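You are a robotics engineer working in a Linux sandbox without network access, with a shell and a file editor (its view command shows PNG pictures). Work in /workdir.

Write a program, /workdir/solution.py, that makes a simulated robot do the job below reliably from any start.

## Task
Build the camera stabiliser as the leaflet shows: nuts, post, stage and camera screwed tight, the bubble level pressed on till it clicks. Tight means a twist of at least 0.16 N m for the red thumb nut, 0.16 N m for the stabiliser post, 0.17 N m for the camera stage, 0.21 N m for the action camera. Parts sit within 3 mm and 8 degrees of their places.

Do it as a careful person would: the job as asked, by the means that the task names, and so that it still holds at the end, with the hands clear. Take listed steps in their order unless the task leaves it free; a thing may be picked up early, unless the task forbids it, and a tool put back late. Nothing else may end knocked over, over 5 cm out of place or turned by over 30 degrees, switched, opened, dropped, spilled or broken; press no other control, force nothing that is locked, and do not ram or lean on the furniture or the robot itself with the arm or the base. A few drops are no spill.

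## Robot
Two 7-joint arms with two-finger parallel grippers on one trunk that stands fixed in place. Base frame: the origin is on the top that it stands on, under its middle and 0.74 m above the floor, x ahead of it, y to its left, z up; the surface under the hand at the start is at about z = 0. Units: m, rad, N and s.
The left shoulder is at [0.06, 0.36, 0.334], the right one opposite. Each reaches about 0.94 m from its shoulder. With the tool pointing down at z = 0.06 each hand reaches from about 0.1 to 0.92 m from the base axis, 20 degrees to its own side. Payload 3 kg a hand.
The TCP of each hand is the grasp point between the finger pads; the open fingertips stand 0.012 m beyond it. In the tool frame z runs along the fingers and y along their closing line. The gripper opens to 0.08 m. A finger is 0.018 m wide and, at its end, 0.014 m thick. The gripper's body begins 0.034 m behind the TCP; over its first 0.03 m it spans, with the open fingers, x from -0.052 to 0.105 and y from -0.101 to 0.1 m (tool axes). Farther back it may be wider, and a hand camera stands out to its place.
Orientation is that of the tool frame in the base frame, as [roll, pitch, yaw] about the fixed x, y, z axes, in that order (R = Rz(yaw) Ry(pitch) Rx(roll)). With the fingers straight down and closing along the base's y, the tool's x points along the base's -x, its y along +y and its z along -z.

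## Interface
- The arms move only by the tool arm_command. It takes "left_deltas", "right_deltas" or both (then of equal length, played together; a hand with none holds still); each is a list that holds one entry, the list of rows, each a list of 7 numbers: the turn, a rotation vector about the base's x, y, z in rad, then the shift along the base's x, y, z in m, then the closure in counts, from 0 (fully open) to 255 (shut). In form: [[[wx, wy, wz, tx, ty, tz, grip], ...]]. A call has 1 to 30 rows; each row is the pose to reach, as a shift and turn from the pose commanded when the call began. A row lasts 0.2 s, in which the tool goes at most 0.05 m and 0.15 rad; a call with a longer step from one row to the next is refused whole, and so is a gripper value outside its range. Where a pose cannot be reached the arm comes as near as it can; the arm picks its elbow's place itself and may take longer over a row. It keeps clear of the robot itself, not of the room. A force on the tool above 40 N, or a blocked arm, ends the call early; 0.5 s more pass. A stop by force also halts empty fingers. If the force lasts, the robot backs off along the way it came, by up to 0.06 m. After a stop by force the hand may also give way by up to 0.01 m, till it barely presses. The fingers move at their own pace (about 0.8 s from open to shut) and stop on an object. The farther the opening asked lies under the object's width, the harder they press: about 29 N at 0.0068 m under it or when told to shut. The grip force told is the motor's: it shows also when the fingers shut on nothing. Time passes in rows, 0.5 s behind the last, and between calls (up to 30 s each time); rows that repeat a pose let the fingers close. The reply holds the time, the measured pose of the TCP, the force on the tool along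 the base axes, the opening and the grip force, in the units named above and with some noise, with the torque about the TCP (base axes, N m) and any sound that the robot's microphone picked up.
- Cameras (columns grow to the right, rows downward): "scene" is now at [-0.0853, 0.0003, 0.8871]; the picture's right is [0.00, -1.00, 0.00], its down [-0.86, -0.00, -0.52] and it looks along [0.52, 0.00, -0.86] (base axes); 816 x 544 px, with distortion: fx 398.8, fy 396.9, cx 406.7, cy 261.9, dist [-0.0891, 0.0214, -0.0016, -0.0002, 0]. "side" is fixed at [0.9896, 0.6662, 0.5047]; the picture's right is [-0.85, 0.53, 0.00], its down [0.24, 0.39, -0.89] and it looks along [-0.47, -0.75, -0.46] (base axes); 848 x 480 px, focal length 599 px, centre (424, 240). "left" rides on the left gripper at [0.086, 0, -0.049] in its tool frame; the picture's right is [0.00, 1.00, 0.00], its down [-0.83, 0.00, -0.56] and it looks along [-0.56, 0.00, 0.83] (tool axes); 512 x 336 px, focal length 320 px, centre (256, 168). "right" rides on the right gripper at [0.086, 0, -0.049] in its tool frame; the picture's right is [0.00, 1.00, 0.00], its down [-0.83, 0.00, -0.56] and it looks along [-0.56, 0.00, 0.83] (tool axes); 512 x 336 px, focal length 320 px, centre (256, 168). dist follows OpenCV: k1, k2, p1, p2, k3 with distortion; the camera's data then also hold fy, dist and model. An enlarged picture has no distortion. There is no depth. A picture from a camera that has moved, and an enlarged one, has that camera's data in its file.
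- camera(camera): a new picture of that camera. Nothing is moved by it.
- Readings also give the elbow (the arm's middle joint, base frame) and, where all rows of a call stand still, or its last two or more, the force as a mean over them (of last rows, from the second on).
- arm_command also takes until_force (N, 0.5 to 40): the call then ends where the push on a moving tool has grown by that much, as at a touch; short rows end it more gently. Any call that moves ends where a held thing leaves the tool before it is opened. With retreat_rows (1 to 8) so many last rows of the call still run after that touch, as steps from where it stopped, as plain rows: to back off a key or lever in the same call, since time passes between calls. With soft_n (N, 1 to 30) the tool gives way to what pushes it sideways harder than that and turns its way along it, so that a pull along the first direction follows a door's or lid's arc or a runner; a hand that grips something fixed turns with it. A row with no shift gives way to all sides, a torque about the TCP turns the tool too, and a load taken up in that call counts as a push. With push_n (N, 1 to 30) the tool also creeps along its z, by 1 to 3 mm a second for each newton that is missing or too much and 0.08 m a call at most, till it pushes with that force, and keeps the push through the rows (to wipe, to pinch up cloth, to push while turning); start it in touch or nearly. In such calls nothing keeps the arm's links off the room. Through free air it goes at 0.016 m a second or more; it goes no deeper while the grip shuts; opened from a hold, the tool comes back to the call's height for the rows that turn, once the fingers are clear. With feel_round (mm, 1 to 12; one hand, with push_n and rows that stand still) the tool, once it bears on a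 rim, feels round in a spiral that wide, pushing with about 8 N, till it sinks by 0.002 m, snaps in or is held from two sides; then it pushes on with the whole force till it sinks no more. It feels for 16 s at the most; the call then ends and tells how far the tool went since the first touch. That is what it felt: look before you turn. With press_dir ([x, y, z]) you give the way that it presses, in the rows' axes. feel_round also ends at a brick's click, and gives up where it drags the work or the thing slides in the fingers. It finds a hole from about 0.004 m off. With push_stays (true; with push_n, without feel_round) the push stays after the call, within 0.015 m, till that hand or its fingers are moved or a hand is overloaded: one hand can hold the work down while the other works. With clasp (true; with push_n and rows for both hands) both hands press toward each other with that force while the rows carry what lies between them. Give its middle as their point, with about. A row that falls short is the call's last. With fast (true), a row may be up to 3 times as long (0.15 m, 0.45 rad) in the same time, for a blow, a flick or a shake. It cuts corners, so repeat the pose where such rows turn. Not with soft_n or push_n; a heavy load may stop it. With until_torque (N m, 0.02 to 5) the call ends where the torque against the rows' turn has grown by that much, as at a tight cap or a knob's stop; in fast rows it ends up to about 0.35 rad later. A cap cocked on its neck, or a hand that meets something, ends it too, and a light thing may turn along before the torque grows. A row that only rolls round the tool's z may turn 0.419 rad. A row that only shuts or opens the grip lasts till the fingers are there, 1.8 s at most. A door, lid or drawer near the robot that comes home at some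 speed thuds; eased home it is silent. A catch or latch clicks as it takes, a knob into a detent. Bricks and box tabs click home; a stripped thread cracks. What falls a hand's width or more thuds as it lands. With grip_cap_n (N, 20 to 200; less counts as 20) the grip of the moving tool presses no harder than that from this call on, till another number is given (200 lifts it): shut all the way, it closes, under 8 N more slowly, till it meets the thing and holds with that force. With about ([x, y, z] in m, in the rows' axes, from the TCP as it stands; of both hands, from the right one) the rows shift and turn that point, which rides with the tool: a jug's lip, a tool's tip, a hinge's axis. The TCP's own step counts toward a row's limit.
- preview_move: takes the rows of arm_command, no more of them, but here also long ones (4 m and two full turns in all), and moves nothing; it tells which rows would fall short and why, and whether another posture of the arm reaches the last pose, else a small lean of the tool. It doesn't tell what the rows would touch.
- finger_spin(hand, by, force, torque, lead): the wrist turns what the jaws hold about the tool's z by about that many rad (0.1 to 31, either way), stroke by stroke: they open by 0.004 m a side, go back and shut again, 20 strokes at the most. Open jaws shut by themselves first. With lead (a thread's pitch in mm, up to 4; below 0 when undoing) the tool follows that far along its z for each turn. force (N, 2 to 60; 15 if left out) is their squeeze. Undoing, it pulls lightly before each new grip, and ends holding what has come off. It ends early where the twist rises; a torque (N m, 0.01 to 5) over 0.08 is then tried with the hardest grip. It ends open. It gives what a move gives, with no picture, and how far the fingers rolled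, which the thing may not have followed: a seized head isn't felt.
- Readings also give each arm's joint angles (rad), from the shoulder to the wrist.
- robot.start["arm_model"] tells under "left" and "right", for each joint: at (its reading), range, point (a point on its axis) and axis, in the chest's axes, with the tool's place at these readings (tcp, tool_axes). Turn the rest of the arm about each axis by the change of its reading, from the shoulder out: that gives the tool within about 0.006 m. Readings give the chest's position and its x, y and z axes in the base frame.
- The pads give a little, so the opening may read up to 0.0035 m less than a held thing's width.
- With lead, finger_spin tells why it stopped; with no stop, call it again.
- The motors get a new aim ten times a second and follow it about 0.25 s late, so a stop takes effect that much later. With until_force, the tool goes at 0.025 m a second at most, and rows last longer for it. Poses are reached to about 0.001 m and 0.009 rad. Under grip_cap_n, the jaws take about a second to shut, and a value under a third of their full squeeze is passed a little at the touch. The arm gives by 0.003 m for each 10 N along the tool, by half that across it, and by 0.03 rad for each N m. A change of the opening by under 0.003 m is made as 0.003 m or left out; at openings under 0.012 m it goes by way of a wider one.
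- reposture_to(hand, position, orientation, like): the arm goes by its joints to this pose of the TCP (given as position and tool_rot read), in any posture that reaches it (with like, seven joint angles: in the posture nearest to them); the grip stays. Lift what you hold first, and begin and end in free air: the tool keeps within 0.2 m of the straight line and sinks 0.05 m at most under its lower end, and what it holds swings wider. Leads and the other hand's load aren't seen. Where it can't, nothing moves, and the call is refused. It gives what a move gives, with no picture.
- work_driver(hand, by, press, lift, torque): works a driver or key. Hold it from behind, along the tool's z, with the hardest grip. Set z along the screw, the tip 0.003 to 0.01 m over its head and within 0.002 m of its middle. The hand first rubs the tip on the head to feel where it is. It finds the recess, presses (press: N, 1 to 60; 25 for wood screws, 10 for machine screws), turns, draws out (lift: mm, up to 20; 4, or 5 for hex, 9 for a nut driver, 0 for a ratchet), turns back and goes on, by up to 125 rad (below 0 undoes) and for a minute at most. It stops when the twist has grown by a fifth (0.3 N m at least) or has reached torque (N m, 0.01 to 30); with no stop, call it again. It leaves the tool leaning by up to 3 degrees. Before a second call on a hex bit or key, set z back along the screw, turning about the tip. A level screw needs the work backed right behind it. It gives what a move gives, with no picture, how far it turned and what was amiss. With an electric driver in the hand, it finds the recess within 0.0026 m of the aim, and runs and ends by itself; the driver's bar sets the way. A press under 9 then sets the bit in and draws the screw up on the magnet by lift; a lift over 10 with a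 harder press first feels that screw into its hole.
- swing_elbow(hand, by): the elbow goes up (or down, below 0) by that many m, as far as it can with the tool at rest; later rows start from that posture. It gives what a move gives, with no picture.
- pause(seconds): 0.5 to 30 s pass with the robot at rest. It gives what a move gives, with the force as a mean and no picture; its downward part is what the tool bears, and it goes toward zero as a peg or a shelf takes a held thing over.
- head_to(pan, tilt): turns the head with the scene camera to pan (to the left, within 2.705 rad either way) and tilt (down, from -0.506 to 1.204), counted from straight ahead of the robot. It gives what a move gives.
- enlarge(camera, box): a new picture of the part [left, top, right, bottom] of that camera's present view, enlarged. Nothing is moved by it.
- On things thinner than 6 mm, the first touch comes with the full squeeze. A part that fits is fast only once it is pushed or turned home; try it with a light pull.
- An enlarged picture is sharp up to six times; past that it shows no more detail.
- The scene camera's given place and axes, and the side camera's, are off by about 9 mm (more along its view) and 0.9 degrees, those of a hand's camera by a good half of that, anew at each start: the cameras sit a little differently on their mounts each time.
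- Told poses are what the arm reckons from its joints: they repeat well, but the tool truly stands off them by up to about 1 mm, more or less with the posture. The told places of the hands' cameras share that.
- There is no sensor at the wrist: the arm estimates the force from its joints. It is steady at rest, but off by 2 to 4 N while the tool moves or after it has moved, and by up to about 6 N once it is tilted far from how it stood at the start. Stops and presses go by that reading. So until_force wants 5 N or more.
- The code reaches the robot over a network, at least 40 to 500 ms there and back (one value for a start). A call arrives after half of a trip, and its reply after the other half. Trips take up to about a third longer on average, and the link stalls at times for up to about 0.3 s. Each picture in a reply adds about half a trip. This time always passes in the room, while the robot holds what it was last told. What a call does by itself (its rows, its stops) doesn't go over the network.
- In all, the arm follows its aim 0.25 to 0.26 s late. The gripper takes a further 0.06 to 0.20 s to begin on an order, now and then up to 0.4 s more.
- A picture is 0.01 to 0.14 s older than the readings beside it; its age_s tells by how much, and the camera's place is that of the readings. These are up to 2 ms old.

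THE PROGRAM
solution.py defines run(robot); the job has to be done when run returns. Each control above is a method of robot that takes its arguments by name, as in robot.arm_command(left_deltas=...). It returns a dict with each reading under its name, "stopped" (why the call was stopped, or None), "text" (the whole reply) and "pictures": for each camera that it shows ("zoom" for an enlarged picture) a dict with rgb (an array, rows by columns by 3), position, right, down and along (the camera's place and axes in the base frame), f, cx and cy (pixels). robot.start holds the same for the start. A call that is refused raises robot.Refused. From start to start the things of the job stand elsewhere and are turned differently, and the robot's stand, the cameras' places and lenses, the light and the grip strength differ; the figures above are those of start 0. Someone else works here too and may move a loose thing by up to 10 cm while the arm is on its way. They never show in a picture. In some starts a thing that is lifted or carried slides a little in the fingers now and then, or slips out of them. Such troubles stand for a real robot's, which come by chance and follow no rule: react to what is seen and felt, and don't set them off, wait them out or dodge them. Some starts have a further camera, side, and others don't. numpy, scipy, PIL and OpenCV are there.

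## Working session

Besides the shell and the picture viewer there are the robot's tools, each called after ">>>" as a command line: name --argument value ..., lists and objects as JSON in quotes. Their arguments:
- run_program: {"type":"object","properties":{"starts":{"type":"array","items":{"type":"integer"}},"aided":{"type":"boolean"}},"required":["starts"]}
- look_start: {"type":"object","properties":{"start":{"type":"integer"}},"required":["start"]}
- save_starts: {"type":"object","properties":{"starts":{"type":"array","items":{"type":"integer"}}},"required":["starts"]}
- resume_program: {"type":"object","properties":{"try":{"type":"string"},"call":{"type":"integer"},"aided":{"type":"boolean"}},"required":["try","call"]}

Start 0 reads:
time: 0.0
left_position: [0.5898, 0.2356, 0.2744]
left_tool_rot: [-3.141, 0.0, -3.14]
left_wrist_force: [0.0, 0.1, 0.0]
left_ft_torque: [-0.01, 0.0, 0.0]
left_finger_gap: 0.0799
left_grip_force: 0.0
left_joint angles: [0.15, 0.054, 0.082, 2.159, -0.005, 0.929, 0.236]
left_elbow: [0.157, 0.3388, 0.6452]
right_position: [0.604, -0.2707, 0.2778]
right_tool_rot: [-3.141, 0.0, 3.14]
right_wrist_force: [0.0, 0.0, 0.0]
right_ft_torque: [0.0, -0.01, 0.0]
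right_finger_gap: 0.0799
right_grip_force: 0.1
right_joint angles: [0.091, 0.068, 0.072, 2.129, -0.007, 0.942, 0.169]
right_elbow: [0.163, -0.3451, 0.6437]
chest position: [-0.0001, -0.0, 0.3341]
chest axes: [[1.0, 0.0, 0.0], [0.0, 1.0, 0.0], [0.0, 0.0, 1.0]]
head pan, tilt: [0.005, 1.026]
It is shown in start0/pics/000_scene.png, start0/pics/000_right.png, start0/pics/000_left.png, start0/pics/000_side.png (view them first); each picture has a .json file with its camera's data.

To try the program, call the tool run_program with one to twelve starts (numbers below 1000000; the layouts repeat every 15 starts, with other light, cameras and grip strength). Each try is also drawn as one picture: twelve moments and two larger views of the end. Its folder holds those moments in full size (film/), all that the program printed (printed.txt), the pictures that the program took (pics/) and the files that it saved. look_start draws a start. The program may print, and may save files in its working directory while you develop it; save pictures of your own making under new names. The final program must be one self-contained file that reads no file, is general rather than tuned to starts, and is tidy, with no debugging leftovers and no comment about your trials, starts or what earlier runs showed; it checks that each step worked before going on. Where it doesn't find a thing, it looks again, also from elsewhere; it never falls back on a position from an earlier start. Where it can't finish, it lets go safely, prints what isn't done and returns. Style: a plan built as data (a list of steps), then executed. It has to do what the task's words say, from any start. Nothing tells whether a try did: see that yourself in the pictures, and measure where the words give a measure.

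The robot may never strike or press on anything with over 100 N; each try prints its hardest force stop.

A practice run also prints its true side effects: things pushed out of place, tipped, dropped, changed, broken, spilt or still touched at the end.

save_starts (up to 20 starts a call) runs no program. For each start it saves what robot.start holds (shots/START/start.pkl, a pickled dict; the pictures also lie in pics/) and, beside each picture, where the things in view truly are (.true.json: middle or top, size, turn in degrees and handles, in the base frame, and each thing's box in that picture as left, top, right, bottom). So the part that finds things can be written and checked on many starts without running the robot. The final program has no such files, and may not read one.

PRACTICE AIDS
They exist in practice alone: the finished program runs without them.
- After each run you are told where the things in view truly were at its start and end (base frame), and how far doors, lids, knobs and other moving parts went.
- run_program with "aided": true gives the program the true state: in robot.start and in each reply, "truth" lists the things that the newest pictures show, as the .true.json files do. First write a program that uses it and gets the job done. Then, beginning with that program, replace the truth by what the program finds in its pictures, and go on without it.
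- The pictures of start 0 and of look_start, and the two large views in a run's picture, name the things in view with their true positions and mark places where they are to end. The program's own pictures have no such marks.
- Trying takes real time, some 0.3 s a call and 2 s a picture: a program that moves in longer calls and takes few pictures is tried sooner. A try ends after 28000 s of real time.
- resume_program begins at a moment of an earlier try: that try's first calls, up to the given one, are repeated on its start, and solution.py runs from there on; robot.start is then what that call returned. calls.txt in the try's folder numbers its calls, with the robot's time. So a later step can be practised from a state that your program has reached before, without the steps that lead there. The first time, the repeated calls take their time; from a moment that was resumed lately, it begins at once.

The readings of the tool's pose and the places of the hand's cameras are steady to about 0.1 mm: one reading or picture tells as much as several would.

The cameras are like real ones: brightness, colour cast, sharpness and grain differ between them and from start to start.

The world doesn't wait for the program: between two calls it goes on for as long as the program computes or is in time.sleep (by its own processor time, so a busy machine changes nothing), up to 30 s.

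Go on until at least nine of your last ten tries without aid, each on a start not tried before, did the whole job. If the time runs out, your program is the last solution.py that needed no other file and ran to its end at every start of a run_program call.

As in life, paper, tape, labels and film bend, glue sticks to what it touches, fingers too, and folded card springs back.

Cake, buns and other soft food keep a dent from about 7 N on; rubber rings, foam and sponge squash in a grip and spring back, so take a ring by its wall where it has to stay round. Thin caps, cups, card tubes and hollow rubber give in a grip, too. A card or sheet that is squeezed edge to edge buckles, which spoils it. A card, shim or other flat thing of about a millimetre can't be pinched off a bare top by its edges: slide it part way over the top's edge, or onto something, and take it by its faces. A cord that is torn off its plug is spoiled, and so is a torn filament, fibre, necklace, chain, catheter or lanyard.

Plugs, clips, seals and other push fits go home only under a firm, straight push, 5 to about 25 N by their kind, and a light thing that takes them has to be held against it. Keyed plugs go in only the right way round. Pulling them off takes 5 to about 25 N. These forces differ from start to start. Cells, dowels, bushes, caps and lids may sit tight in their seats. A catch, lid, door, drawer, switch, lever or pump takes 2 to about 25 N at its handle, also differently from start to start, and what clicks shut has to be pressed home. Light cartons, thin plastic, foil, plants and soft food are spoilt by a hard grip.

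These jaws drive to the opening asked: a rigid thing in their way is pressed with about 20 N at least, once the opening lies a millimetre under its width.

```bash
cd /workdir; ls -laR . | head -60; for f in start0/pics/*.json; do echo $f; cat $f; echo; done; nproc; free -g; python3 -c "import cv2, numpy, scipy, sys; print(cv2.__version__, numpy.__version__, scipy.__version__, sys.version)"; pip list 2>/dev/null
```

```text
.:
total 16
drwxr-xr-x  4 agent agent 4096 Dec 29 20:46 .
drwxr-xr-x 22 root  root  4096 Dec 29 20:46 ..
drwxr-xr-x  2 agent agent 4096 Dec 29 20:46 pics
drwxr-xr-x  3 agent agent 4096 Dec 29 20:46 start0

./pics:
total 8
drwxr-xr-x 2 agent agent 4096 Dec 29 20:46 .
drwxr-xr-x 4 agent agent 4096 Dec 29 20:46 ..

./start0:
total 12
drwxr-xr-x 3 agent agent 4096 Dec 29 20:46 .
drwxr-xr-x 4 agent agent 4096 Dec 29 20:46 ..
drwxr-xr-x 2 agent agent 4096 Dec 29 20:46 pics

./start0/pics:
total 1716
drwxr-xr-x 2 agent agent   4096 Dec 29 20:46 .
drwxr-xr-x 3 agent agent   4096 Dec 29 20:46 ..
-rw-r--r-- 1 agent agent    192 Jan  1  1970 000_left.json
-rw-r--r-- 1 agent agent 232517 Jan  1  1970 000_left.png
-rw-r--r-- 1 agent agent    196 Jan  1  1970 000_right.json
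-rw-r--r-- 1 agent agent 233638 Jan  1  1970 000_right.png
-rw-r--r-- 1 agent agent    276 Jan  1  1970 000_scene.json
-rw-r--r-- 1 agent agent 632492 Jan  1  1970 000_scene.png
-rw-r--r-- 1 agent agent    198 Jan  1  1970 000_side.json
-rw-r--r-- 1 agent agent 624056 Jan  1  1970 000_side.png
start0/pics/000_left.json
{"position": [0.5034, 0.236, 0.3228], "right": [-0.0003, 1.0, 0.0023], "down": [0.827, -0.001, 0.5622], "along": [0.5622, 0.0021, -0.827], "f": 320.1, "cx": 256.0, "cy": 168.0, "age_s": 0.024}
start0/pics/000_right.json
{"position": [0.5182, -0.2708, 0.3274], "right": [0.0021, 1.0, 0.0021], "down": [0.8267, -0.0029, 0.5626], "along": [0.5626, 0.0007, -0.8267], "f": 320.1, "cx": 256.0, "cy": 168.0, "age_s": 0.052}
start0/pics/000_scene.json
{"position": [-0.0853, 0.0003, 0.8871], "right": [0.0044, -1.0, 0.0], "down": [-0.8551, -0.0038, -0.5185], "along": [0.5185, 0.0023, -0.8551], "f": 398.8, "cx": 406.7, "cy": 261.9, "fy": 396.9, "dist": [-0.0891, 0.0214, -0.0016, -0.0002, 0], "model": "radial", "age_s": 0.039}
start0/pics/000_side.json
{"position": [0.9896, 0.6662, 0.5047], "right": [-0.8479, 0.5302, 0.0], "down": [0.2432, 0.3889, -0.8886], "along": [-0.4711, -0.7534, -0.4586], "f": 599.2, "cx": 424.0, "cy": 240.0, "age_s": 0.046}
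2
               total        used        free      shared  buff/cache   available
Mem:               3           0           3           0           0           3
Swap:              0           0           0
4.12.0 2.3.5 1.16.1 3.13.15 (main, Aug  5 2026, 12:25:43) [GCC 15.3.0]
```

View /workdir/start0/pics/000_scene.png

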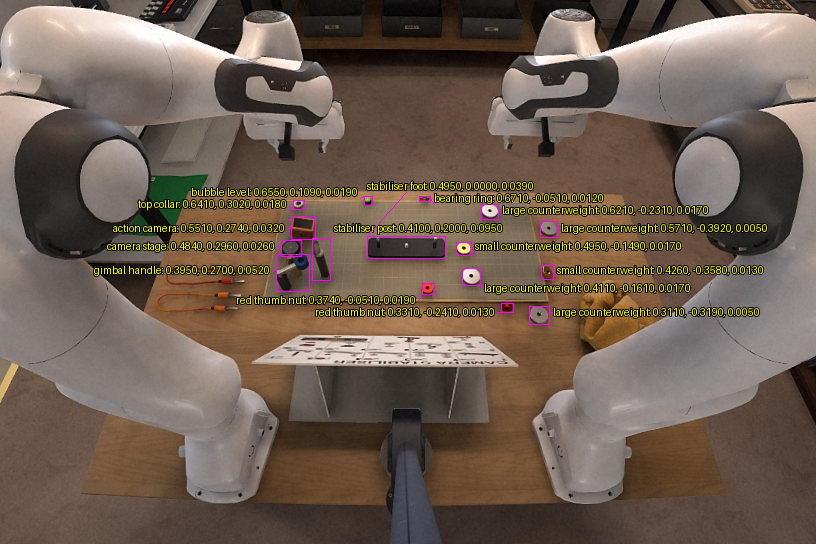

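View /workdir/start0/pics/000_right.png

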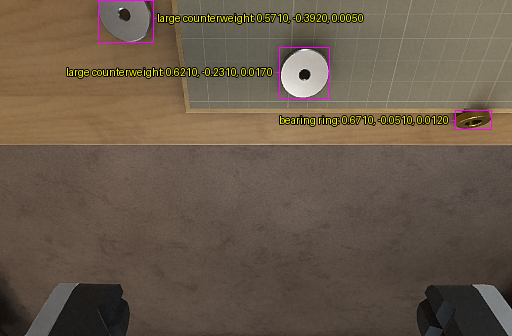

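View /workdir/start0/pics/000_left.png

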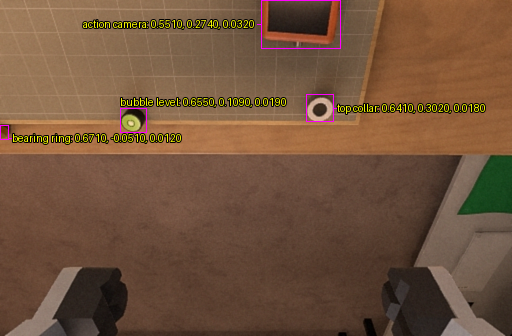

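View /workdir/start0/pics/000_side.png

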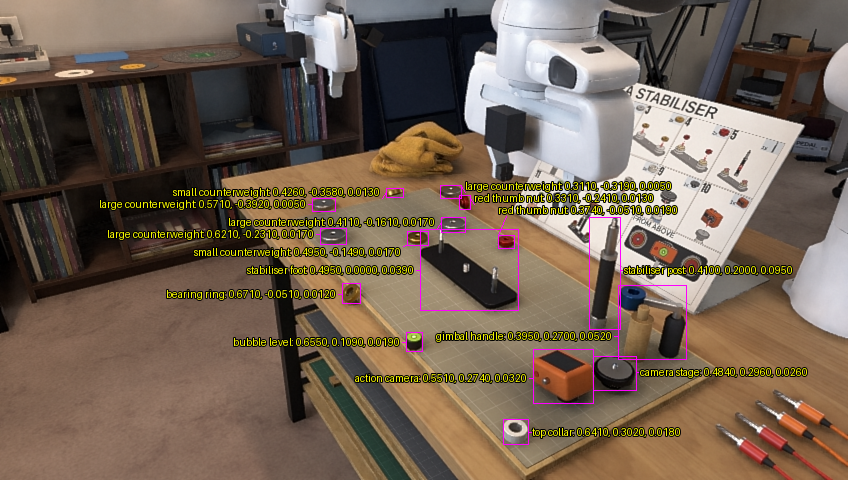

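>>> save_starts --starts '[0,1,2,3,4,5,6,7,8,9,10,11,12,13,14]'

```text
shots/0: start.pkl, pics/000_scene.true.json, pics/000_right.true.json, pics/000_left.true.json, pics/000_side.true.json
shots/1: start.pkl, pics/000_scene.true.json, pics/000_right.true.json, pics/000_left.true.json, pics/000_side.true.json
shots/2: start.pkl, pics/000_scene.true.json, pics/000_right.true.json, pics/000_left.true.json, pics/000_side.true.json
shots/3: start.pkl, pics/000_scene.true.json, pics/000_right.true.json, pics/000_left.true.json, pics/000_side.true.json
shots/4: start.pkl, pics/000_scene.true.json, pics/000_right.true.json, pics/000_left.true.json, pics/000_side.true.json
shots/5: start.pkl, pics/000_scene.true.json, pics/000_right.true.json, pics/000_left.true.json, pics/000_side.true.json
shots/6: start.pkl, pics/000_scene.true.json, pics/000_right.true.json, pics/000_left.true.json, pics/000_side.true.json
shots/7: start.pkl, pics/000_scene.true.json, pics/000_right.true.json, pics/000_left.true.json, pics/000_side.true.json
shots/8: start.pkl, pics/000_scene.true.json, pics/000_right.true.json, pics/000_left.true.json, pics/000_side.true.json
shots/9: start.pkl, pics/000_scene.true.json, pics/000_right.true.json, pics/000_left.true.json, pics/000_side.true.json
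shots/10: start.pkl, pics/000_scene.true.json, pics/000_right.true.json, pics/000_left.true.json, pics/000_side.true.json
shots/11: start.pkl, pics/000_scene.true.json, pics/000_right.true.json, pics/000_left.true.json, pics/000_side.true.json
shots/12: start.pkl, pics/000_scene.true.json, pics/000_right.true.json, pics/000_left.true.json, pics/000_side.true.json
shots/13: start.pkl, pics/000_scene.true.json, pics/000_right.true.json, pics/000_left.true.json, pics/000_side.true.json
shots/14: start.pkl, pics/000_scene.true.json, pics/000_right.true.json, pics/000_left.true.json, pics/000_side.true.json
```

```bash
cd /workdir; ls shots/0 shots/0/pics; cat shots/0/pics/000_scene.true.json; echo; python3 -c "
import pickle
d=pickle.load(open('shots/0/start.pkl','rb'))
for k,v in d.items():
    if k=='pictures':
        for c,p in v.items(): print(c,{kk:(vv if kk!='rgb' else vv.shape) for kk,vv in p.items()})
    else: print(k,':',v)
"
```

```text
shots/0:
pics
start.pkl

shots/0/pics:
000_left.json
000_left.png
000_left.true.json
000_right.json
000_right.png
000_right.true.json
000_scene.json
000_scene.png
000_scene.true.json
000_side.json
000_side.png
000_side.true.json
{"time_s": 0.0, "things": [{"name": "large counterweight", "centre": [0.311, -0.319, 0.005], "size": [0.046, 0.044, 0.01], "yaw": -131.0, "tilt": 0, "foot_top_z": [0.0, 0.01], "box": [529, 306, 549, 324]}, {"name": "large counterweight", "centre": [0.411, -0.161, 0.017], "size": [0.046, 0.044, 0.01], "yaw": -104.0, "tilt": 0, "foot_top_z": [0.012, 0.022], "box": [462, 268, 480, 285]}, {"name": "small counterweight", "centre": [0.495, -0.149, 0.017], "size": [0.036, 0.034, 0.009], "yaw": 82.0, "tilt": 0, "foot_top_z": [0.012, 0.021], "box": [456, 242, 471, 255]}, {"name": "large counterweight", "centre":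 [0.621, -0.231, 0.017], "size": [0.046, 0.044, 0.01], "yaw": -150.0, "tilt": 0, "foot_top_z": [0.012, 0.022], "box": [481, 204, 498, 219]}, {"name": "large counterweight", "centre": [0.571, -0.392, 0.005], "size": [0.046, 0.044, 0.01], "yaw": 117.0, "tilt": 0, "foot_top_z": [0.0, 0.01], "box": [540, 221, 557, 237]}, {"name": "small counterweight", "centre": [0.426, -0.358, 0.013], "size": [0.036, 0.034, 0.009], "yaw": 2.0, "tilt": 30, "foot_top_z": [0.0, 0.026], "box": [541, 265, 553, 279]}, {"name": "bearing ring", "centre": [0.671, -0.051, 0.012], "size": [0.03, 0.029, 0.008], "yaw": -159.0, "tilt": 40, "foot_top_z": [-0.003, 0.027], "box": [419, 196, 430, 201]}, {"name": "gimbal handle", "centre": [0.395, 0.27, 0.052], "size": [0.032, 0.084, 0.08], "yaw": -147.0, "tilt": 1, "foot_top_z": [0.012, 0.092], "box": [276, 254, 309, 291]}, {"name": "top collar", "centre": [0.641, 0.302, 0.018], "size": [0.026, 0.025, 0.011], "yaw": -47.0, "tilt": 0, "foot_top_z": [0.012, 0.023], "box": [293, 200, 304, 209]}, {"name": "red thumb nut", "centre": [0.374, -0.051, 0.019], "size": [0.028, 0.027, 0.014], "yaw": -92.0, "tilt": 0, "foot_top_z": [0.012, 0.026], "box": [422, 283, 434, 294]}, {"name": "red thumb nut", "centre": [0.331, -0.241, 0.013], "size": [0.028, 0.027, 0.014], "yaw": 81.0, "tilt": 90, "foot_top_z": [-0.004, 0.031], "box": [501, 303, 513, 312]}, {"name": "stabiliser post", "centre": [0.41, 0.2, 0.095], "size": [0.022, 0.022, 0.165], "yaw": 90.0, "tilt": 0, "foot_top_z": [0.012, 0.177], "box": [312, 238, 330, 280]}, {"name": "camera stage", "centre": [0.484, 0.296, 0.026], "size": [0.048, 0.048, 0.028], "yaw": 102.0, "tilt": 0, "foot_top_z": [0.012, 0.04], "box": [281, 240, 301, 256]}, {"name": "action camera", "centre": [0.551, 0.274, 0.032], "size": [0.06, 0.041,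 0.051], "yaw": 89.0, "tilt": 90, "foot_top_z": [0.005, 0.059], "box": [291, 216, 315, 239]}, {"name": "bubble level", "centre": [0.655, 0.109, 0.019], "size": [0.022, 0.022, 0.014], "yaw": -105.0, "tilt": 0, "foot_top_z": [0.012, 0.026], "box": [364, 196, 372, 205]}, {"name": "stabiliser foot", "centre": [0.495, 0.0, 0.039], "size": [0.2, 0.058, 0.054], "yaw": 90.0, "tilt": 0, "foot_top_z": [0.012, 0.066], "box": [367, 236, 445, 258]}]}
stopped : None
text : time: 0.0
left_position: [0.5898, 0.2356, 0.2744]
left_tool_rot: [-3.141, 0.0, -3.14]
left_wrist_force: [0.0, 0.1, 0.0]
left_ft_torque: [-0.01, 0.0, 0.0]
left_finger_gap: 0.0799
left_grip_force: 0.0
left_joint angles: [0.15, 0.054, 0.082, 2.159, -0.005, 0.929, 0.236]
left_elbow: [0.157, 0.3388, 0.6452]
right_position: [0.604, -0.2707, 0.2778]
right_tool_rot: [-3.141, 0.0, 3.14]
right_wrist_force: [0.0, 0.0, 0.0]
right_ft_torque: [0.0, -0.01, 0.0]
right_finger_gap: 0.0799
right_grip_force: 0.1
right_joint angles: [0.091, 0.068, 0.072, 2.129, -0.007, 0.942, 0.169]
right_elbow: [0.163, -0.3451, 0.6437]
chest position: [-0.0001, -0.0, 0.3341]
chest axes: [[1.0, 0.0, 0.0], [0.0, 1.0, 0.0], [0.0, 0.0, 1.0]]
head pan, tilt: [0.005, 1.026]
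time : 0.0
left_position : [0.5898, 0.2356, 0.2744]
left_tool_rot : [-3.141, 0.0, -3.14]
left_wrist_force : [0.0, 0.1, 0.0]
left_ft_torque : [-0.01, 0.0, 0.0]
left_finger_gap : 0.0799
left_grip_force : 0.0
left_joint angles : [0.15, 0.054, 0.082, 2.159, -0.005, 0.929, 0.236]
left_elbow : [0.157, 0.3388, 0.6452]
right_position : [0.604, -0.2707, 0.2778]
right_tool_rot : [-3.141, 0.0, 3.14]
right_wrist_force : [0.0, 0.0, 0.0]
right_ft_torque : [0.0, -0.01, 0.0]
right_finger_gap : 0.0799
right_grip_force : 0.1
right_joint angles : [0.091, 0.068, 0.072, 2.129, -0.007, 0.942, 0.169]
right_elbow : [0.163, -0.3451, 0.6437]
chest position : [-0.0001, -0.0, 0.3341]
chest axes : [[1.0, 0.0, 0.0], [0.0, 1.0, 0.0], [0.0, 0.0, 1.0]]
head pan, tilt : [0.005, 1.026]
scene {'position': array([-8.530e-02,  3.000e-04,  8.871e-01]), 'right': array([ 0.0044, -1.    ,  0.    ]), 'down': array([-0.8551, -0.0038, -0.5185]), 'along': array([ 0.5185,  0.0023, -0.8551]), 'f': 398.8, 'cx': 406.7, 'cy': 261.9, 'fy': 396.9, 'dist': array([-0.0891,  0.0214, -0.0016, -0.0002,  0.    ]), 'model': 'radial', 'age_s': 0.039, 'rgb': (544, 816, 3)}
right {'position': array([ 0.5182, -0.2708,  0.3274]), 'right': array([0.0021, 1.    , 0.0021]), 'down': array([ 0.8267, -0.0029,  0.5626]), 'along': array([ 5.626e-01,  7.000e-04, -8.267e-01]), 'f': 320.1, 'cx': 256.0, 'cy': 168.0, 'age_s': 0.052, 'rgb': (336, 512, 3)}
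left {'position': array([0.5034, 0.236 , 0.3228]), 'right': array([-3.0e-04,  1.0e+00,  2.3e-03]), 'down': array([ 0.827 , -0.001 ,  0.5622]), 'along': array([ 0.5622,  0.0021, -0.827 ]), 'f': 320.1, 'cx': 256.0, 'cy': 168.0, 'age_s': 0.024, 'rgb': (336, 512, 3)}
side {'position': array([0.9896, 0.6662, 0.5047]), 'right': array([-0.8479,  0.5302,  0.    ]), 'down': array([ 0.2432,  0.3889, -0.8886]), 'along': array([-0.4711, -0.7534, -0.4586]), 'f': 599.2, 'cx': 424.0, 'cy': 240.0, 'age_s': 0.046, 'rgb': (480, 848, 3)}
arm_model : {'left': {'at': [0.14957, 0.05341, 0.08221, 2.15967, -0.00524, 0.92869, 0.23614], 'range': [[-2.86234, 2.86234], [-1.72788, 1.72788], [-2.86234, 2.86234], [0.10472, 3.03687], [-2.86234, 2.86234], [-0.57596, 3.12414], [-3.64774, 2.07694]], 'point': [[0.06, 0.36, 0.0], [0.06, 0.36, 0.0], [0.0767, 0.3575, 0.3156], [0.1568, 0.3386, 0.3112], [0.5041, 0.2559, 0.1473], [0.5041, 0.2559, 0.1473], [0.5897, 0.2355, 0.0403]], 'axis': [[0.0, 0.0, -1.0], [0.1489, 0.9888, 0.0], [-0.0527, 0.0079, -0.9986], [0.2295, 0.9733, -0.0044], [-0.7789, 0.1864, 0.5988], [0.2326, 0.9726, -0.0001], [-0.0001, 0.0001, 1.0]], 'slides': [False, False, False, False, False, False, False], 'tcp': [0.5897, 0.2355, -0.0597], 'tool_axes': [[-1.0, -0.0015, -0.0001], [-0.0014, 1.0, -0.0001], [0.0001, -0.0001, -1.0]]}, 'right': {'at': [0.09146, 0.06842, 0.07243, 2.13, -0.00628, 0.943, 0.16842], 'range': [[-2.86234, 2.86234], [-1.72788, 1.72788], [-2.86234, 2.86234], [0.10472, 3.03687], [-2.86234, 2.86234], [-0.57596, 3.12414], [-3.64774, 2.07694]], 'point': [[0.06, -0.36, 0.0], [0.06, -0.36, 0.0], [0.0815, -0.358, 0.3153], [0.1627, -0.3446, 0.3097], [0.5171, -0.2852, 0.151], [0.5171, -0.2852, 0.151], [0.6039, -0.2706, 0.044]], 'axis': [[0.0, 0.0, 1.0], [-0.0914, 0.9958, 0.0], [0.0681,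 0.0063, 0.9977], [-0.163, 0.9866, 0.0049], [0.7982, 0.1348, -0.5871], [-0.1666, 0.986, -0.0001], [0.0003, -0.0001, -1.0]], 'slides': [False, False, False, False, False, False, False], 'tcp': [0.6039, -0.2706, -0.056], 'tool_axes': [[-1.0, 0.0011, -0.0003], [0.0011, 1.0, -0.0001], [0.0003, -0.0001, -1.0]]}}
```

```bash
cd /workdir; mkdir -p tmp; python3 -c "
import cv2, numpy as np
ims=[]
for s in range(15):
    im=cv2.imread(f'shots/{s}/pics/000_scene.png')
    c=im[150:420,180:640].copy()
    cv2.putText(c,str(s),(5,20),0,0.7,(0,255,255),2)
    ims.append(c)
rows=[np.hstack(ims[i:i+3]) for i in range(0,15,3)]
cv2.imwrite('tmp/all.png',np.vstack(rows))
"
```

```text
(no output)
```

View /workdir/tmp/all.png

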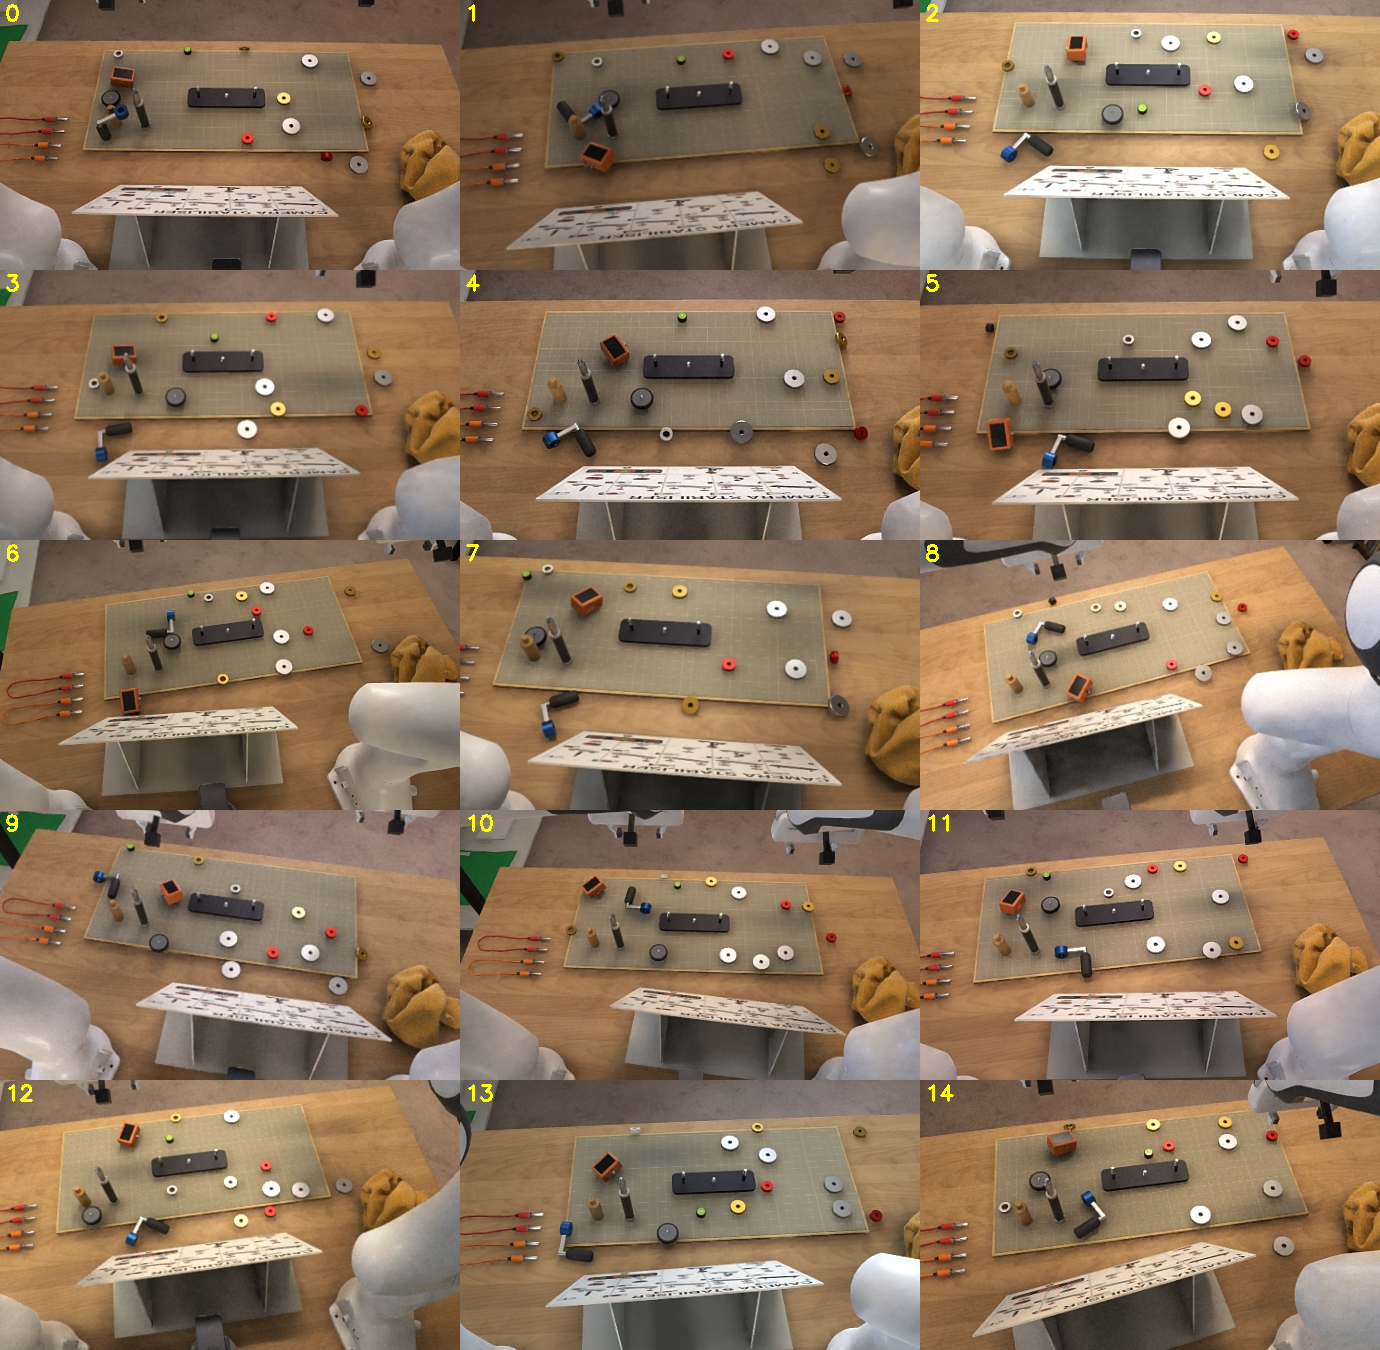

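```bash
cd /workdir; python3 -c "
import json,pickle
for s in range(15):
    d=pickle.load(open(f'shots/{s}/start.pkl','rb'))
    print('--- start',s, list(d['pictures']), d['left_position'], d['right_position'], d['head pan, tilt'], d['pictures']['scene']['position'])
    T={}
    for cam in d['pictures']:
        for t in json.load(open(f'shots/{s}/pics/000_{cam}.true.json'))['things']:
            T[(t['name'],tuple(t['centre']))]=t
    for k in sorted(T):
        t=T[k]
        print('  ',t['name'][:13].ljust(13),*t['centre'],'yaw',int(t['yaw']),'tilt',t['tilt'])
" | paste - - - | sed 's/\t/ |/g' | cut -c1-260
```

```text
--- start 0 ['scene', 'right', 'left', 'side'] [0.5898, 0.2356, 0.2744] [0.604, -0.2707, 0.2778] [0.005, 1.026] [-8.530e-02  3.000e-04  8.871e-01] |   action camera 0.551 0.274 0.032 yaw 89 tilt 90 |   bearing ring  0.671 -0.051 0.012 yaw -159 tilt 40
   bubble level  0.655 0.109 0.019 yaw -105 tilt 0 |   camera stage  0.484 0.296 0.026 yaw 102 tilt 0 |   gimbal handle 0.395 0.27 0.052 yaw -147 tilt 1
   large counter 0.311 -0.319 0.005 yaw -131 tilt 0 |   large counter 0.411 -0.161 0.017 yaw -104 tilt 0 |   large counter 0.571 -0.392 0.005 yaw 117 tilt 0
   large counter 0.621 -0.231 0.017 yaw -150 tilt 0 |   red thumb nut 0.331 -0.241 0.013 yaw 81 tilt 90 |   red thumb nut 0.374 -0.051 0.019 yaw -92 tilt 0
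   small counter 0.426 -0.358 0.013 yaw 2 tilt 30 |   small counter 0.495 -0.149 0.017 yaw 82 tilt 0 |   stabiliser fo 0.495 0.0 0.039 yaw 90 tilt 0
   stabiliser po 0.41 0.2 0.095 yaw 90 tilt 0 |   top collar    0.641 0.302 0.018 yaw -47 tilt 0 |--- start 1 ['scene', 'right', 'left', 'side'] [0.5454, 0.0517, 0.2949] [0.5386, -0.4399, 0.2826] [-0.098, 1.026] [-0.0858 -0.0073  0.887 ]
   action camera 0.347 0.131 0.032 yaw -121 tilt 90 |   bearing ring  0.648 0.237 0.016 yaw 28 tilt 0 |   bubble level  0.607 -0.068 0.019 yaw -95 tilt 0
   camera stage  0.498 0.107 0.026 yaw 151 tilt 0 |   gimbal handle 0.48 0.174 0.026 yaw -58 tilt 90 |   large counter 0.332 -0.467 0.011 yaw 168 tilt 16
   large counter 0.582 -0.505 0.005 yaw 66 tilt 0 |   large counter 0.585 -0.395 0.017 yaw 144 tilt 0 |   large counter 0.63 -0.295 0.017 yaw 69 tilt 0
   red thumb nut 0.486 -0.459 0.012 yaw -59 tilt 50 |   red thumb nut 0.613 -0.186 0.019 yaw -155 tilt 0 |   small counter 0.298 -0.373 0.005 yaw 19 tilt 0
   small counter 0.376 -0.366 0.017 yaw -1 tilt 0 |   stabiliser fo 0.495 -0.1 0.039 yaw 90 tilt 0 |   stabiliser po 0.41 0.1 0.095 yaw 90 tilt 0
   top collar    0.618 0.138 0.018 yaw -149 tilt 0 |--- start 2 ['scene', 'right', 'left', 'side'] [0.4994, 0.1813, 0.3531] [0.5804, -0.3413, 0.2753] [0.007, 1.037] [-8.610e-02  5.000e-04  8.863e-01] |   action camera 0.56 0.176 0.032 yaw -178 tilt 90
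   bearing ring  0.521 0.341 0.016 yaw -9 tilt 0 |   bubble level  0.402 0.012 0.019 yaw 0 tilt 0 |   camera stage  0.382 0.078 0.026 yaw 119 tilt 0
   gimbal handle 0.293 0.26 0.014 yaw 146 tilt 90 |   large counter 0.402 -0.356 0.015 yaw -125 tilt 26 |   large counter 0.472 -0.225 0.017 yaw 42 tilt 0
   large counter 0.567 -0.416 0.005 yaw -33 tilt 0 |   large counter 0.59 -0.055 0.017 yaw -90 tilt 0 |   red thumb nut 0.452 -0.132 0.019 yaw -91 tilt 0
   red thumb nut 0.632 -0.372 0.007 yaw -25 tilt 0 |   small counter 0.304 -0.273 0.005 yaw 148 tilt 0 |   small counter 0.611 -0.164 0.017 yaw -88 tilt 0
   stabiliser fo 0.495 0.0 0.039 yaw 90 tilt 0 |   stabiliser po 0.41 0.2 0.095 yaw 90 tilt 0 |   top collar    0.62 0.031 0.018 yaw 68 tilt 0
--- start 3 ['scene', 'right', 'left', 'side'] [0.6381, 0.2346, 0.3575] [0.4787, -0.2285, 0.3433] [-0.012, 1.023] [-0.0851 -0.0009  0.8873] |   action camera 0.511 0.246 0.032 yaw 102 tilt 90 |   bearing ring  0.64 0.161 0.016 yaw 86 tilt 0
   bubble level  0.57 0.021 0.019 yaw -154 tilt 0 |   camera stage  0.39 0.111 0.026 yaw 117 tilt 0 |   gimbal handle 0.286 0.246 0.014 yaw -170 tilt 90
   large counter 0.315 -0.053 0.005 yaw 48 tilt 0 |   large counter 0.42 -0.099 0.017 yaw -99 tilt 0 |   large counter 0.45 -0.397 0.005 yaw -14 tilt 0
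   large counter 0.641 -0.276 0.017 yaw 5 tilt 0 |   red thumb nut 0.351 -0.32 0.019 yaw -131 tilt 0 |   red thumb nut 0.635 -0.13 0.019 yaw -20 tilt 0
   small counter 0.36 -0.126 0.017 yaw -91 tilt 0 |   small counter 0.526 -0.389 0.005 yaw -36 tilt 0 |   stabiliser fo 0.495 0.0 0.039 yaw 90 tilt 0
   stabiliser po 0.41 0.2 0.095 yaw 90 tilt 0 |   top collar    0.435 0.311 0.018 yaw 153 tilt 0 |--- start 4 ['scene', 'right', 'left', 'side'] [0.5392, 0.1558, 0.3452] [0.4969, -0.2191, 0.3554] [0.003, 1.021] [-8.490e-02  3.000e-04  8.875e-01]
   action camera 0.532 0.161 0.032 yaw 36 tilt 88 |   bearing ring  0.378 0.324 0.016 yaw -86 tilt 0 |   bubble level  0.636 0.015 0.019 yaw 111 tilt 0
   camera stage  0.409 0.098 0.026 yaw -137 tilt 0 |   gimbal handle 0.307 0.241 0.015 yaw 24 tilt 86 |   large counter 0.291 -0.277 0.005 yaw -38 tilt 0
   large counter 0.338 -0.108 0.014 yaw 137 tilt 25 |   large counter 0.464 -0.23 0.017 yaw -125 tilt 0 |   large counter 0.645 -0.184 0.017 yaw 28 tilt 0
   red thumb nut 0.336 -0.356 0.01 yaw -21 tilt 26 |   red thumb nut 0.645 -0.364 0.007 yaw 118 tilt 0 |   small counter 0.47 -0.314 0.017 yaw 48 tilt 0
   small counter 0.575 -0.354 0.014 yaw -171 tilt 37 |   stabiliser fo 0.495 0.0 0.039 yaw 90 tilt 0 |   stabiliser po 0.41 0.2 0.095 yaw 90 tilt 0
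   top collar    0.335 0.046 0.012 yaw 131 tilt 34 |--- start 5 ['scene', 'right', 'left', 'side'] [0.5406, 0.2007, 0.3257] [0.5074, -0.2809, 0.2965] [-0.019, 1.033] [-0.0859 -0.0014  0.8865] |   action camera 0.336 0.288 0.029 yaw 6 tilt 90
   bearing ring  0.545 0.301 0.016 yaw -135 tilt 0 |   bubble level  0.624 0.365 0.011 yaw -6 tilt 89 |   camera stage  0.466 0.201 0.026 yaw 66 tilt 0
   gimbal handle 0.296 0.151 0.014 yaw 161 tilt 90 |   large counter 0.349 -0.072 0.017 yaw 142 tilt 0 |   large counter 0.378 -0.227 0.017 yaw -4 tilt 0
   large counter 0.574 -0.135 0.017 yaw 63 tilt 0 |   large counter 0.624 -0.225 0.017 yaw -132 tilt 0 |   red thumb nut 0.519 -0.37 0.007 yaw -117 tilt 0
   red thumb nut 0.567 -0.3 0.019 yaw 173 tilt 0 |   small counter 0.391 -0.167 0.017 yaw 96 tilt 0 |   small counter 0.419 -0.105 0.017 yaw 56 tilt 0
   stabiliser fo 0.495 0.0 0.039 yaw 90 tilt 0 |   stabiliser po 0.41 0.2 0.095 yaw 90 tilt 0 |   top collar    0.576 0.033 0.018 yaw 37 tilt 0
--- start 6 ['scene', 'right', 'left', 'side'] [0.5738, 0.0794, 0.3205] [0.4508, -0.4981, 0.3252] [-0.157, 1.026] [-0.0863 -0.0118  0.887 ] |   action camera 0.325 0.174 0.025 yaw 0 tilt 90 |   bearing ring  0.352 -0.064 0.016 yaw 173 tilt 0
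   bubble level  0.654 -0.012 0.019 yaw 23 tilt 0 |   camera stage  0.483 0.057 0.026 yaw 125 tilt 0 |   gimbal handle 0.549 0.085 0.026 yaw -3 tilt 90
   large counter 0.361 -0.23 0.017 yaw -129 tilt 0 |   large counter 0.39 -0.517 0.005 yaw -178 tilt 0 |   large counter 0.456 -0.245 0.017 yaw 112 tilt 0
   large counter 0.637 -0.244 0.017 yaw 132 tilt 0 |   red thumb nut 0.463 -0.325 0.019 yaw -152 tilt 0 |   red thumb nut 0.555 -0.194 0.019 yaw 68 tilt 0
   small counter 0.598 -0.5 0.005 yaw -10 tilt 0 |   small counter 0.62 -0.162 0.017 yaw -105 tilt 0 |   stabiliser po 0.41 0.1 0.095 yaw 90 tilt 0
   top collar    0.628 -0.063 0.018 yaw -65 tilt 0 | |Traceback (most recent call last):
  File "<string>", line 12, in <module>
    print('  ',t['name'][:13].ljust(13),*t['centre'],'yaw',int(t['yaw']),'tilt',t['tilt'])
                                                               ~^^^^^^^
KeyError: 'yaw'
```

>>> look_start --start 2

```text
time: 0.0
left_position: [0.4994, 0.1813, 0.3531]
left_tool_rot: [-3.14, -0.002, 3.138]
left_wrist_force: [-0.1, 0.0, 0.4]
left_ft_torque: [-0.01, -0.01, 0.0]
left_finger_gap: 0.08
left_grip_force: 0.0
left_joint angles: [0.237, -0.237, 0.14, 2.274, 0.038, 1.103, 0.353]
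left_elbow: [0.0618, 0.348, 0.66]
right_position: [0.5804, -0.3413, 0.2753]
right_tool_rot: [-3.141, -0.002, -3.14]
right_wrist_force: [0.0, 0.1, 0.0]
right_ft_torque: [0.0, 0.01, -0.01]
right_finger_gap: 0.08
right_grip_force: 0.2
right_joint angles: [0.026, -0.014, 0.009, 2.239, 0.0, 0.916, 0.035]
right_elbow: [0.138, -0.3568, 0.651]
chest position: [0.0001, -0.0001, 0.3341]
chest axes: [[1.0, 0.0004, 0.0], [-0.0004, 1.0, 0.0], [0.0, 0.0, 1.0]]
head pan, tilt: [0.007, 1.037]
pictures: runs/002_start2/pics/000_scene.png, runs/002_start2/pics/000_right.png, runs/002_start2/pics/000_left.png, runs/002_start2/pics/000_side.png
```

```bash
cd /workdir; cat > tools_truth.py <<'E'
import json,pickle,sys
def truth(s):
    d=pickle.load(open(f'shots/{s}/start.pkl','rb'))
    T={}
    for cam in d['pictures']:
        for t in json.load(open(f'shots/{s}/pics/000_{cam}.true.json'))['things']:
            T[(t['name'],tuple(t.get('centre',t.get('top',[0]))))]=t
    return d,[T[k] for k in sorted(T)]
if __name__=='__main__':
  for s in map(int,sys.argv[1:]):
    d,T=truth(s)
    print('--- start',s, len(d['pictures']), d['left_position'], d['right_position'], d['head pan, tilt'])
    out=[]
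    for t in T:
        if 'yaw' not in t: out.append(str(t)); continue
        out.append('%s %s y%d t%d'%(t['name'][:3]+t['name'].split()[1][:2],','.join(str(int(round(c*1000))) for c in t['centre']),t['yaw'],t['tilt']))
    print(' | '.join(out))
E
python3 tools_truth.py 6 7 8 9 10 11 12 13 14
cat > solution.py <<'E'
import numpy as np
from scipy.spatial.transform import Rotation as Rot
def run(robot):
    s=robot.start
    # lift left out of the way, then look at the leaflet from the side camera
    r=robot.arm_command(left_deltas=[[[0,0,0,0,0.02*i,0.02*i,0] for i in range(1,11)]])
    print(r.keys()); print(r['text']); print(r['pictures'].keys())
    robot.camera(camera='side')
    for box in ([500,70,820,330],[520,70,680,200],[650,90,820,220],[500,170,660,300],[600,190,770,320],[400,210,540,320],[500,200,700,450]):
        r=robot.enlarge(camera='side',box=box)
    print(r['text'],{k:v for k,v in r['pictures']['zoom'].items() if k!='rgb'},r['pictures']['zoom']['rgb'].shape)
    for box in ([250,320,530,380],[260,190,380,300],[350,210,470,290],[440,190,570,330]):
        r=robot.enlarge(camera='scene',box=box)
    print(r['text'],{k:v for k,v in r['pictures']['zoom'].items() if k!='rgb'},r['pictures']['zoom']['rgb'].shape)
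E
```

```text
--- start 6 4 [0.5738, 0.0794, 0.3205] [0.4508, -0.4981, 0.3252] [-0.157, 1.026]
actca 325,174,25 y0 t90 | beari 352,-64,16 y173 t0 | buble 654,-12,19 y23 t0 | camst 483,57,26 y125 t0 | gimha 549,85,26 y-3 t90 | larco 361,-230,17 y-129 t0 | larco 390,-517,5 y-178 t0 | larco 456,-245,17 y112 t0 | larco 637,-244,17 y132 t0 | redth 463,-325,19 y-152 t0 | redth 555,-194,19 y68 t0 | smaco 598,-500,5 y-10 t0 | smaco 620,-162,17 y-105 t0 | stapo 410,100,95 y90 t0 | topco 628,-63,18 y-65 t0 | {'name': 'tour t-shirt', 'centre': [0.286, -0.586, 0.035], 'corners': [[0.19, -0.584, 0.031], [0.304, -0.709, 0.005], [0.401, -0.616, 0.003], [0.235, -0.5, 0.059]], 'top_z': 0.103, 'own_corners': [[0.262, -0.526, 0.001], [0.309, -0.577, 0.001], [0.276, -0.692, 0.001], [0.247, -0.61, 0.001]], 'lies_open': 0.17, 'neck': [0.265, -0.602, 0.077], 'box': [0, 289, 135, 438]}
--- start 7 4 [0.6033, 0.3523, 0.346] [0.6453, -0.1805, 0.3331] [0.072, 1.018]
actca 559,285,32 y139 t90 | beari 619,194,16 y107 t0 | buble 637,446,19 y-179 t0 | camst 459,377,26 y-66 t0 | gimha 292,288,14 y-157 t90 | larco 347,-264,12 y1 t20 | larco 423,-179,17 y-175 t0 | larco 569,-291,5 y128 t0 | larco 576,-143,17 y-29 t0 | redpa 433,539,7 y-25 t90 | redth 423,-40,19 y-132 t0 | redth 461,-263,13 y-178 t90 | smaco 330,33,11 y152 t22 | smaco 612,78,17 y-75 t0 | stapo 410,300,95 y90 t0 | topco 658,399,18 y-30 t0
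--- start 8 4 [0.5156, -0.0093, 0.3152] [0.4432, -0.5064, 0.3598] [-0.279, 1.025]
actca 364,15,32 y-44 t89 | beari 617,-79,16 y113 t0 | buble 686,40,11 y113 t89 | camst 478,82,26 y-179 t0 | gimha 560,74,26 y146 t90 | larco 325,-301,11 y178 t16 | larco 369,-409,17 y173 t0 | larco 471,-420,17 y93 t0 | larco 564,-290,17 y-155 t0 | redth 368,-227,19 y-48 t0 | redth 498,-494,7 y-161 t0 | smaco 553,-433,17 y110 t0 | smaco 600,-149,17 y160 t0 | stafo 495,-100,39 y90 t0 | stapo 410,100,95 y90 t0 | topco 663,145,18 y164 t0
--- start 9 4 [0.5056, 0.2285, 0.2731] [0.6006, -0.2287, 0.288] [0.147, 1.007]
actca 506,253,32 y-143 t88 | beari 643,204,16 y59 t0 | buble 660,413,19 y-141 t0 | camst 354,246,26 y-104 t0 | gimha 512,443,20 y-86 t90 | larco 319,-203,5 y64 t0 | larco 321,59,5 y-37 t0 | larco 392,-129,17 y-108 t0 | larco 399,78,17 y-99 t0 | redth 376,-37,19 y156 t0 | redth 458,-179,19 y-138 t0 | smaco 413,-259,12 y-157 t27 | smaco 508,-92,17 y88 t0 | stafo 495,100,39 y90 t0 | stapo 410,300,95 y90 t0 | topco 557,84,18 y34 t0
--- start 10 4 [0.5363, 0.1323, 0.3204] [0.5384, -0.265, 0.2825] [0.028, 0.99]
actca 601,302,32 y-51 t90 | beari 459,349,16 y58 t0 | buble 631,54,19 y126 t0 | camst 389,94,26 y94 t0 | gimha 568,166,26 y-97 t90 | larco 374,-181,17 y74 t0 | larco 392,-93,17 y114 t0 | larco 404,-250,17 y14 t0 | larco 608,-132,17 y-1 t0 | redth 463,-392,7 y39 t0 | redth 566,-270,19 y37 t0 | smaco 565,-338,17 y143 t0 | smaco 650,-49,17 y-141 t0 | stafo 495,0,39 y90 t0 | stapo 410,200,95 y90 t0 | topco 671,98,13 y57 t50
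--- start 11 4 [0.6093, 0.1973, 0.3003] [0.5211, -0.2766, 0.2642] [-0.119, 1.005]
actca 551,261,32 y157 t90 | beari 664,218,16 y-164 t0 | buble 640,174,19 y-105 t0 | camst 534,161,26 y-171 t0 | gimha 364,108,26 y92 t90 | larco 359,-225,17 y-98 t0 | larco 391,-92,17 y-54 t0 | larco 513,-280,17 y-95 t0 | larco 591,-58,17 y-98 t0 | redth 627,-115,19 y55 t0 | redth 643,-377,7 y-152 t0 | smaco 372,-289,17 y58 t0 | smaco 629,-192,17 y173 t0 | stafo 495,0,39 y90 t0 | stapo 410,200,95 y90 t0 | topco 561,10,18 y-27 t0
--- start 12 4 [0.523, 0.1355, 0.3] [0.5814, -0.3662, 0.2543] [-0.169, 1.056]
actca 603,151,32 y-25 t90 | beari 658,23,16 y134 t0 | buble 585,46,19 y42 t0 | camst 371,254,26 y9 t0 | gimha 307,121,15 y25 t79 | larco 371,-273,17 y-156 t0 | larco 375,-393,5 y114 t0 | larco 385,-199,17 y-1 t0 | larco 637,-135,17 y75 t0 | redth 326,-185,7 y-65 t0 | redth 455,-199,19 y15 t0 | smaco 313,-109,5 y-159 t0 | smaco 421,-99,17 y6 t0 | stafo 495,0,39 y90 t0 | stapo 410,200,95 y90 t0 | topco 419,52,18 y-67 t0
--- start 13 4 [0.5964, 0.0149, 0.353] [0.43, -0.5463, 0.3139] [-0.035, 1.002]
actca 540,153,32 y-48 t90 | beari 663,-231,16 y-115 t0 | buble 412,-64,19 y-164 t0 | camst 358,14,26 y17 t0 | gimha 351,217,20 y170 t90 | larco 405,-395,17 y90 t0 | larco 474,-391,17 y-29 t0 | larco 569,-243,17 y122 t0 | larco 614,-152,17 y114 t0 | redth 387,-477,7 y82 t0 | redth 475,-227,19 y-3 t0 | smaco 424,-151,17 y-94 t0 | smaco 647,-509,5 y15 t0 | stapo 410,100,95 y90 t0 | topco 674,92,12 y-53 t37 | {'name': 'tour t-shirt', 'centre': [0.286, -0.586, 0.035], 'corners': [[0.19, -0.584, 0.031], [0.304, -0.709, 0.005], [0.401, -0.616, 0.003], [0.235, -0.5, 0.059]], 'top_z': 0.103, 'own_corners': [[0.262, -0.526, 0.001], [0.309, -0.577, 0.001], [0.276, -0.692, 0.001], [0.247, -0.61, 0.001]], 'lies_open':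 0.17, 'neck': [0.265, -0.602, 0.077], 'box': [138, 268, 244, 365]}
--- start 14 4 [0.5936, 0.0721, 0.2578] [0.4129, -0.3658, 0.2792] [-0.14, 1.018]
actca 610,86,32 y111 t90 | beari 674,64,11 y155 t31 | buble 556,-118,19 y142 t0 | camst 509,139,26 y134 t0 | gimha 408,47,26 y29 t90 | larco 278,-369,5 y-67 t0 | larco 374,-205,17 y-16 t0 | larco 416,-383,17 y-41 t0 | larco 563,-314,17 y-178 t0 | redth 564,-427,19 y-50 t0 | redth 569,-169,19 y161 t0 | smaco 625,-323,17 y87 t0 | smaco 643,-143,17 y179 t0 | stafo 495,-100,39 y90 t0 | stapo 410,100,95 y90 t0 | topco 456,220,18 y-134 t0
```

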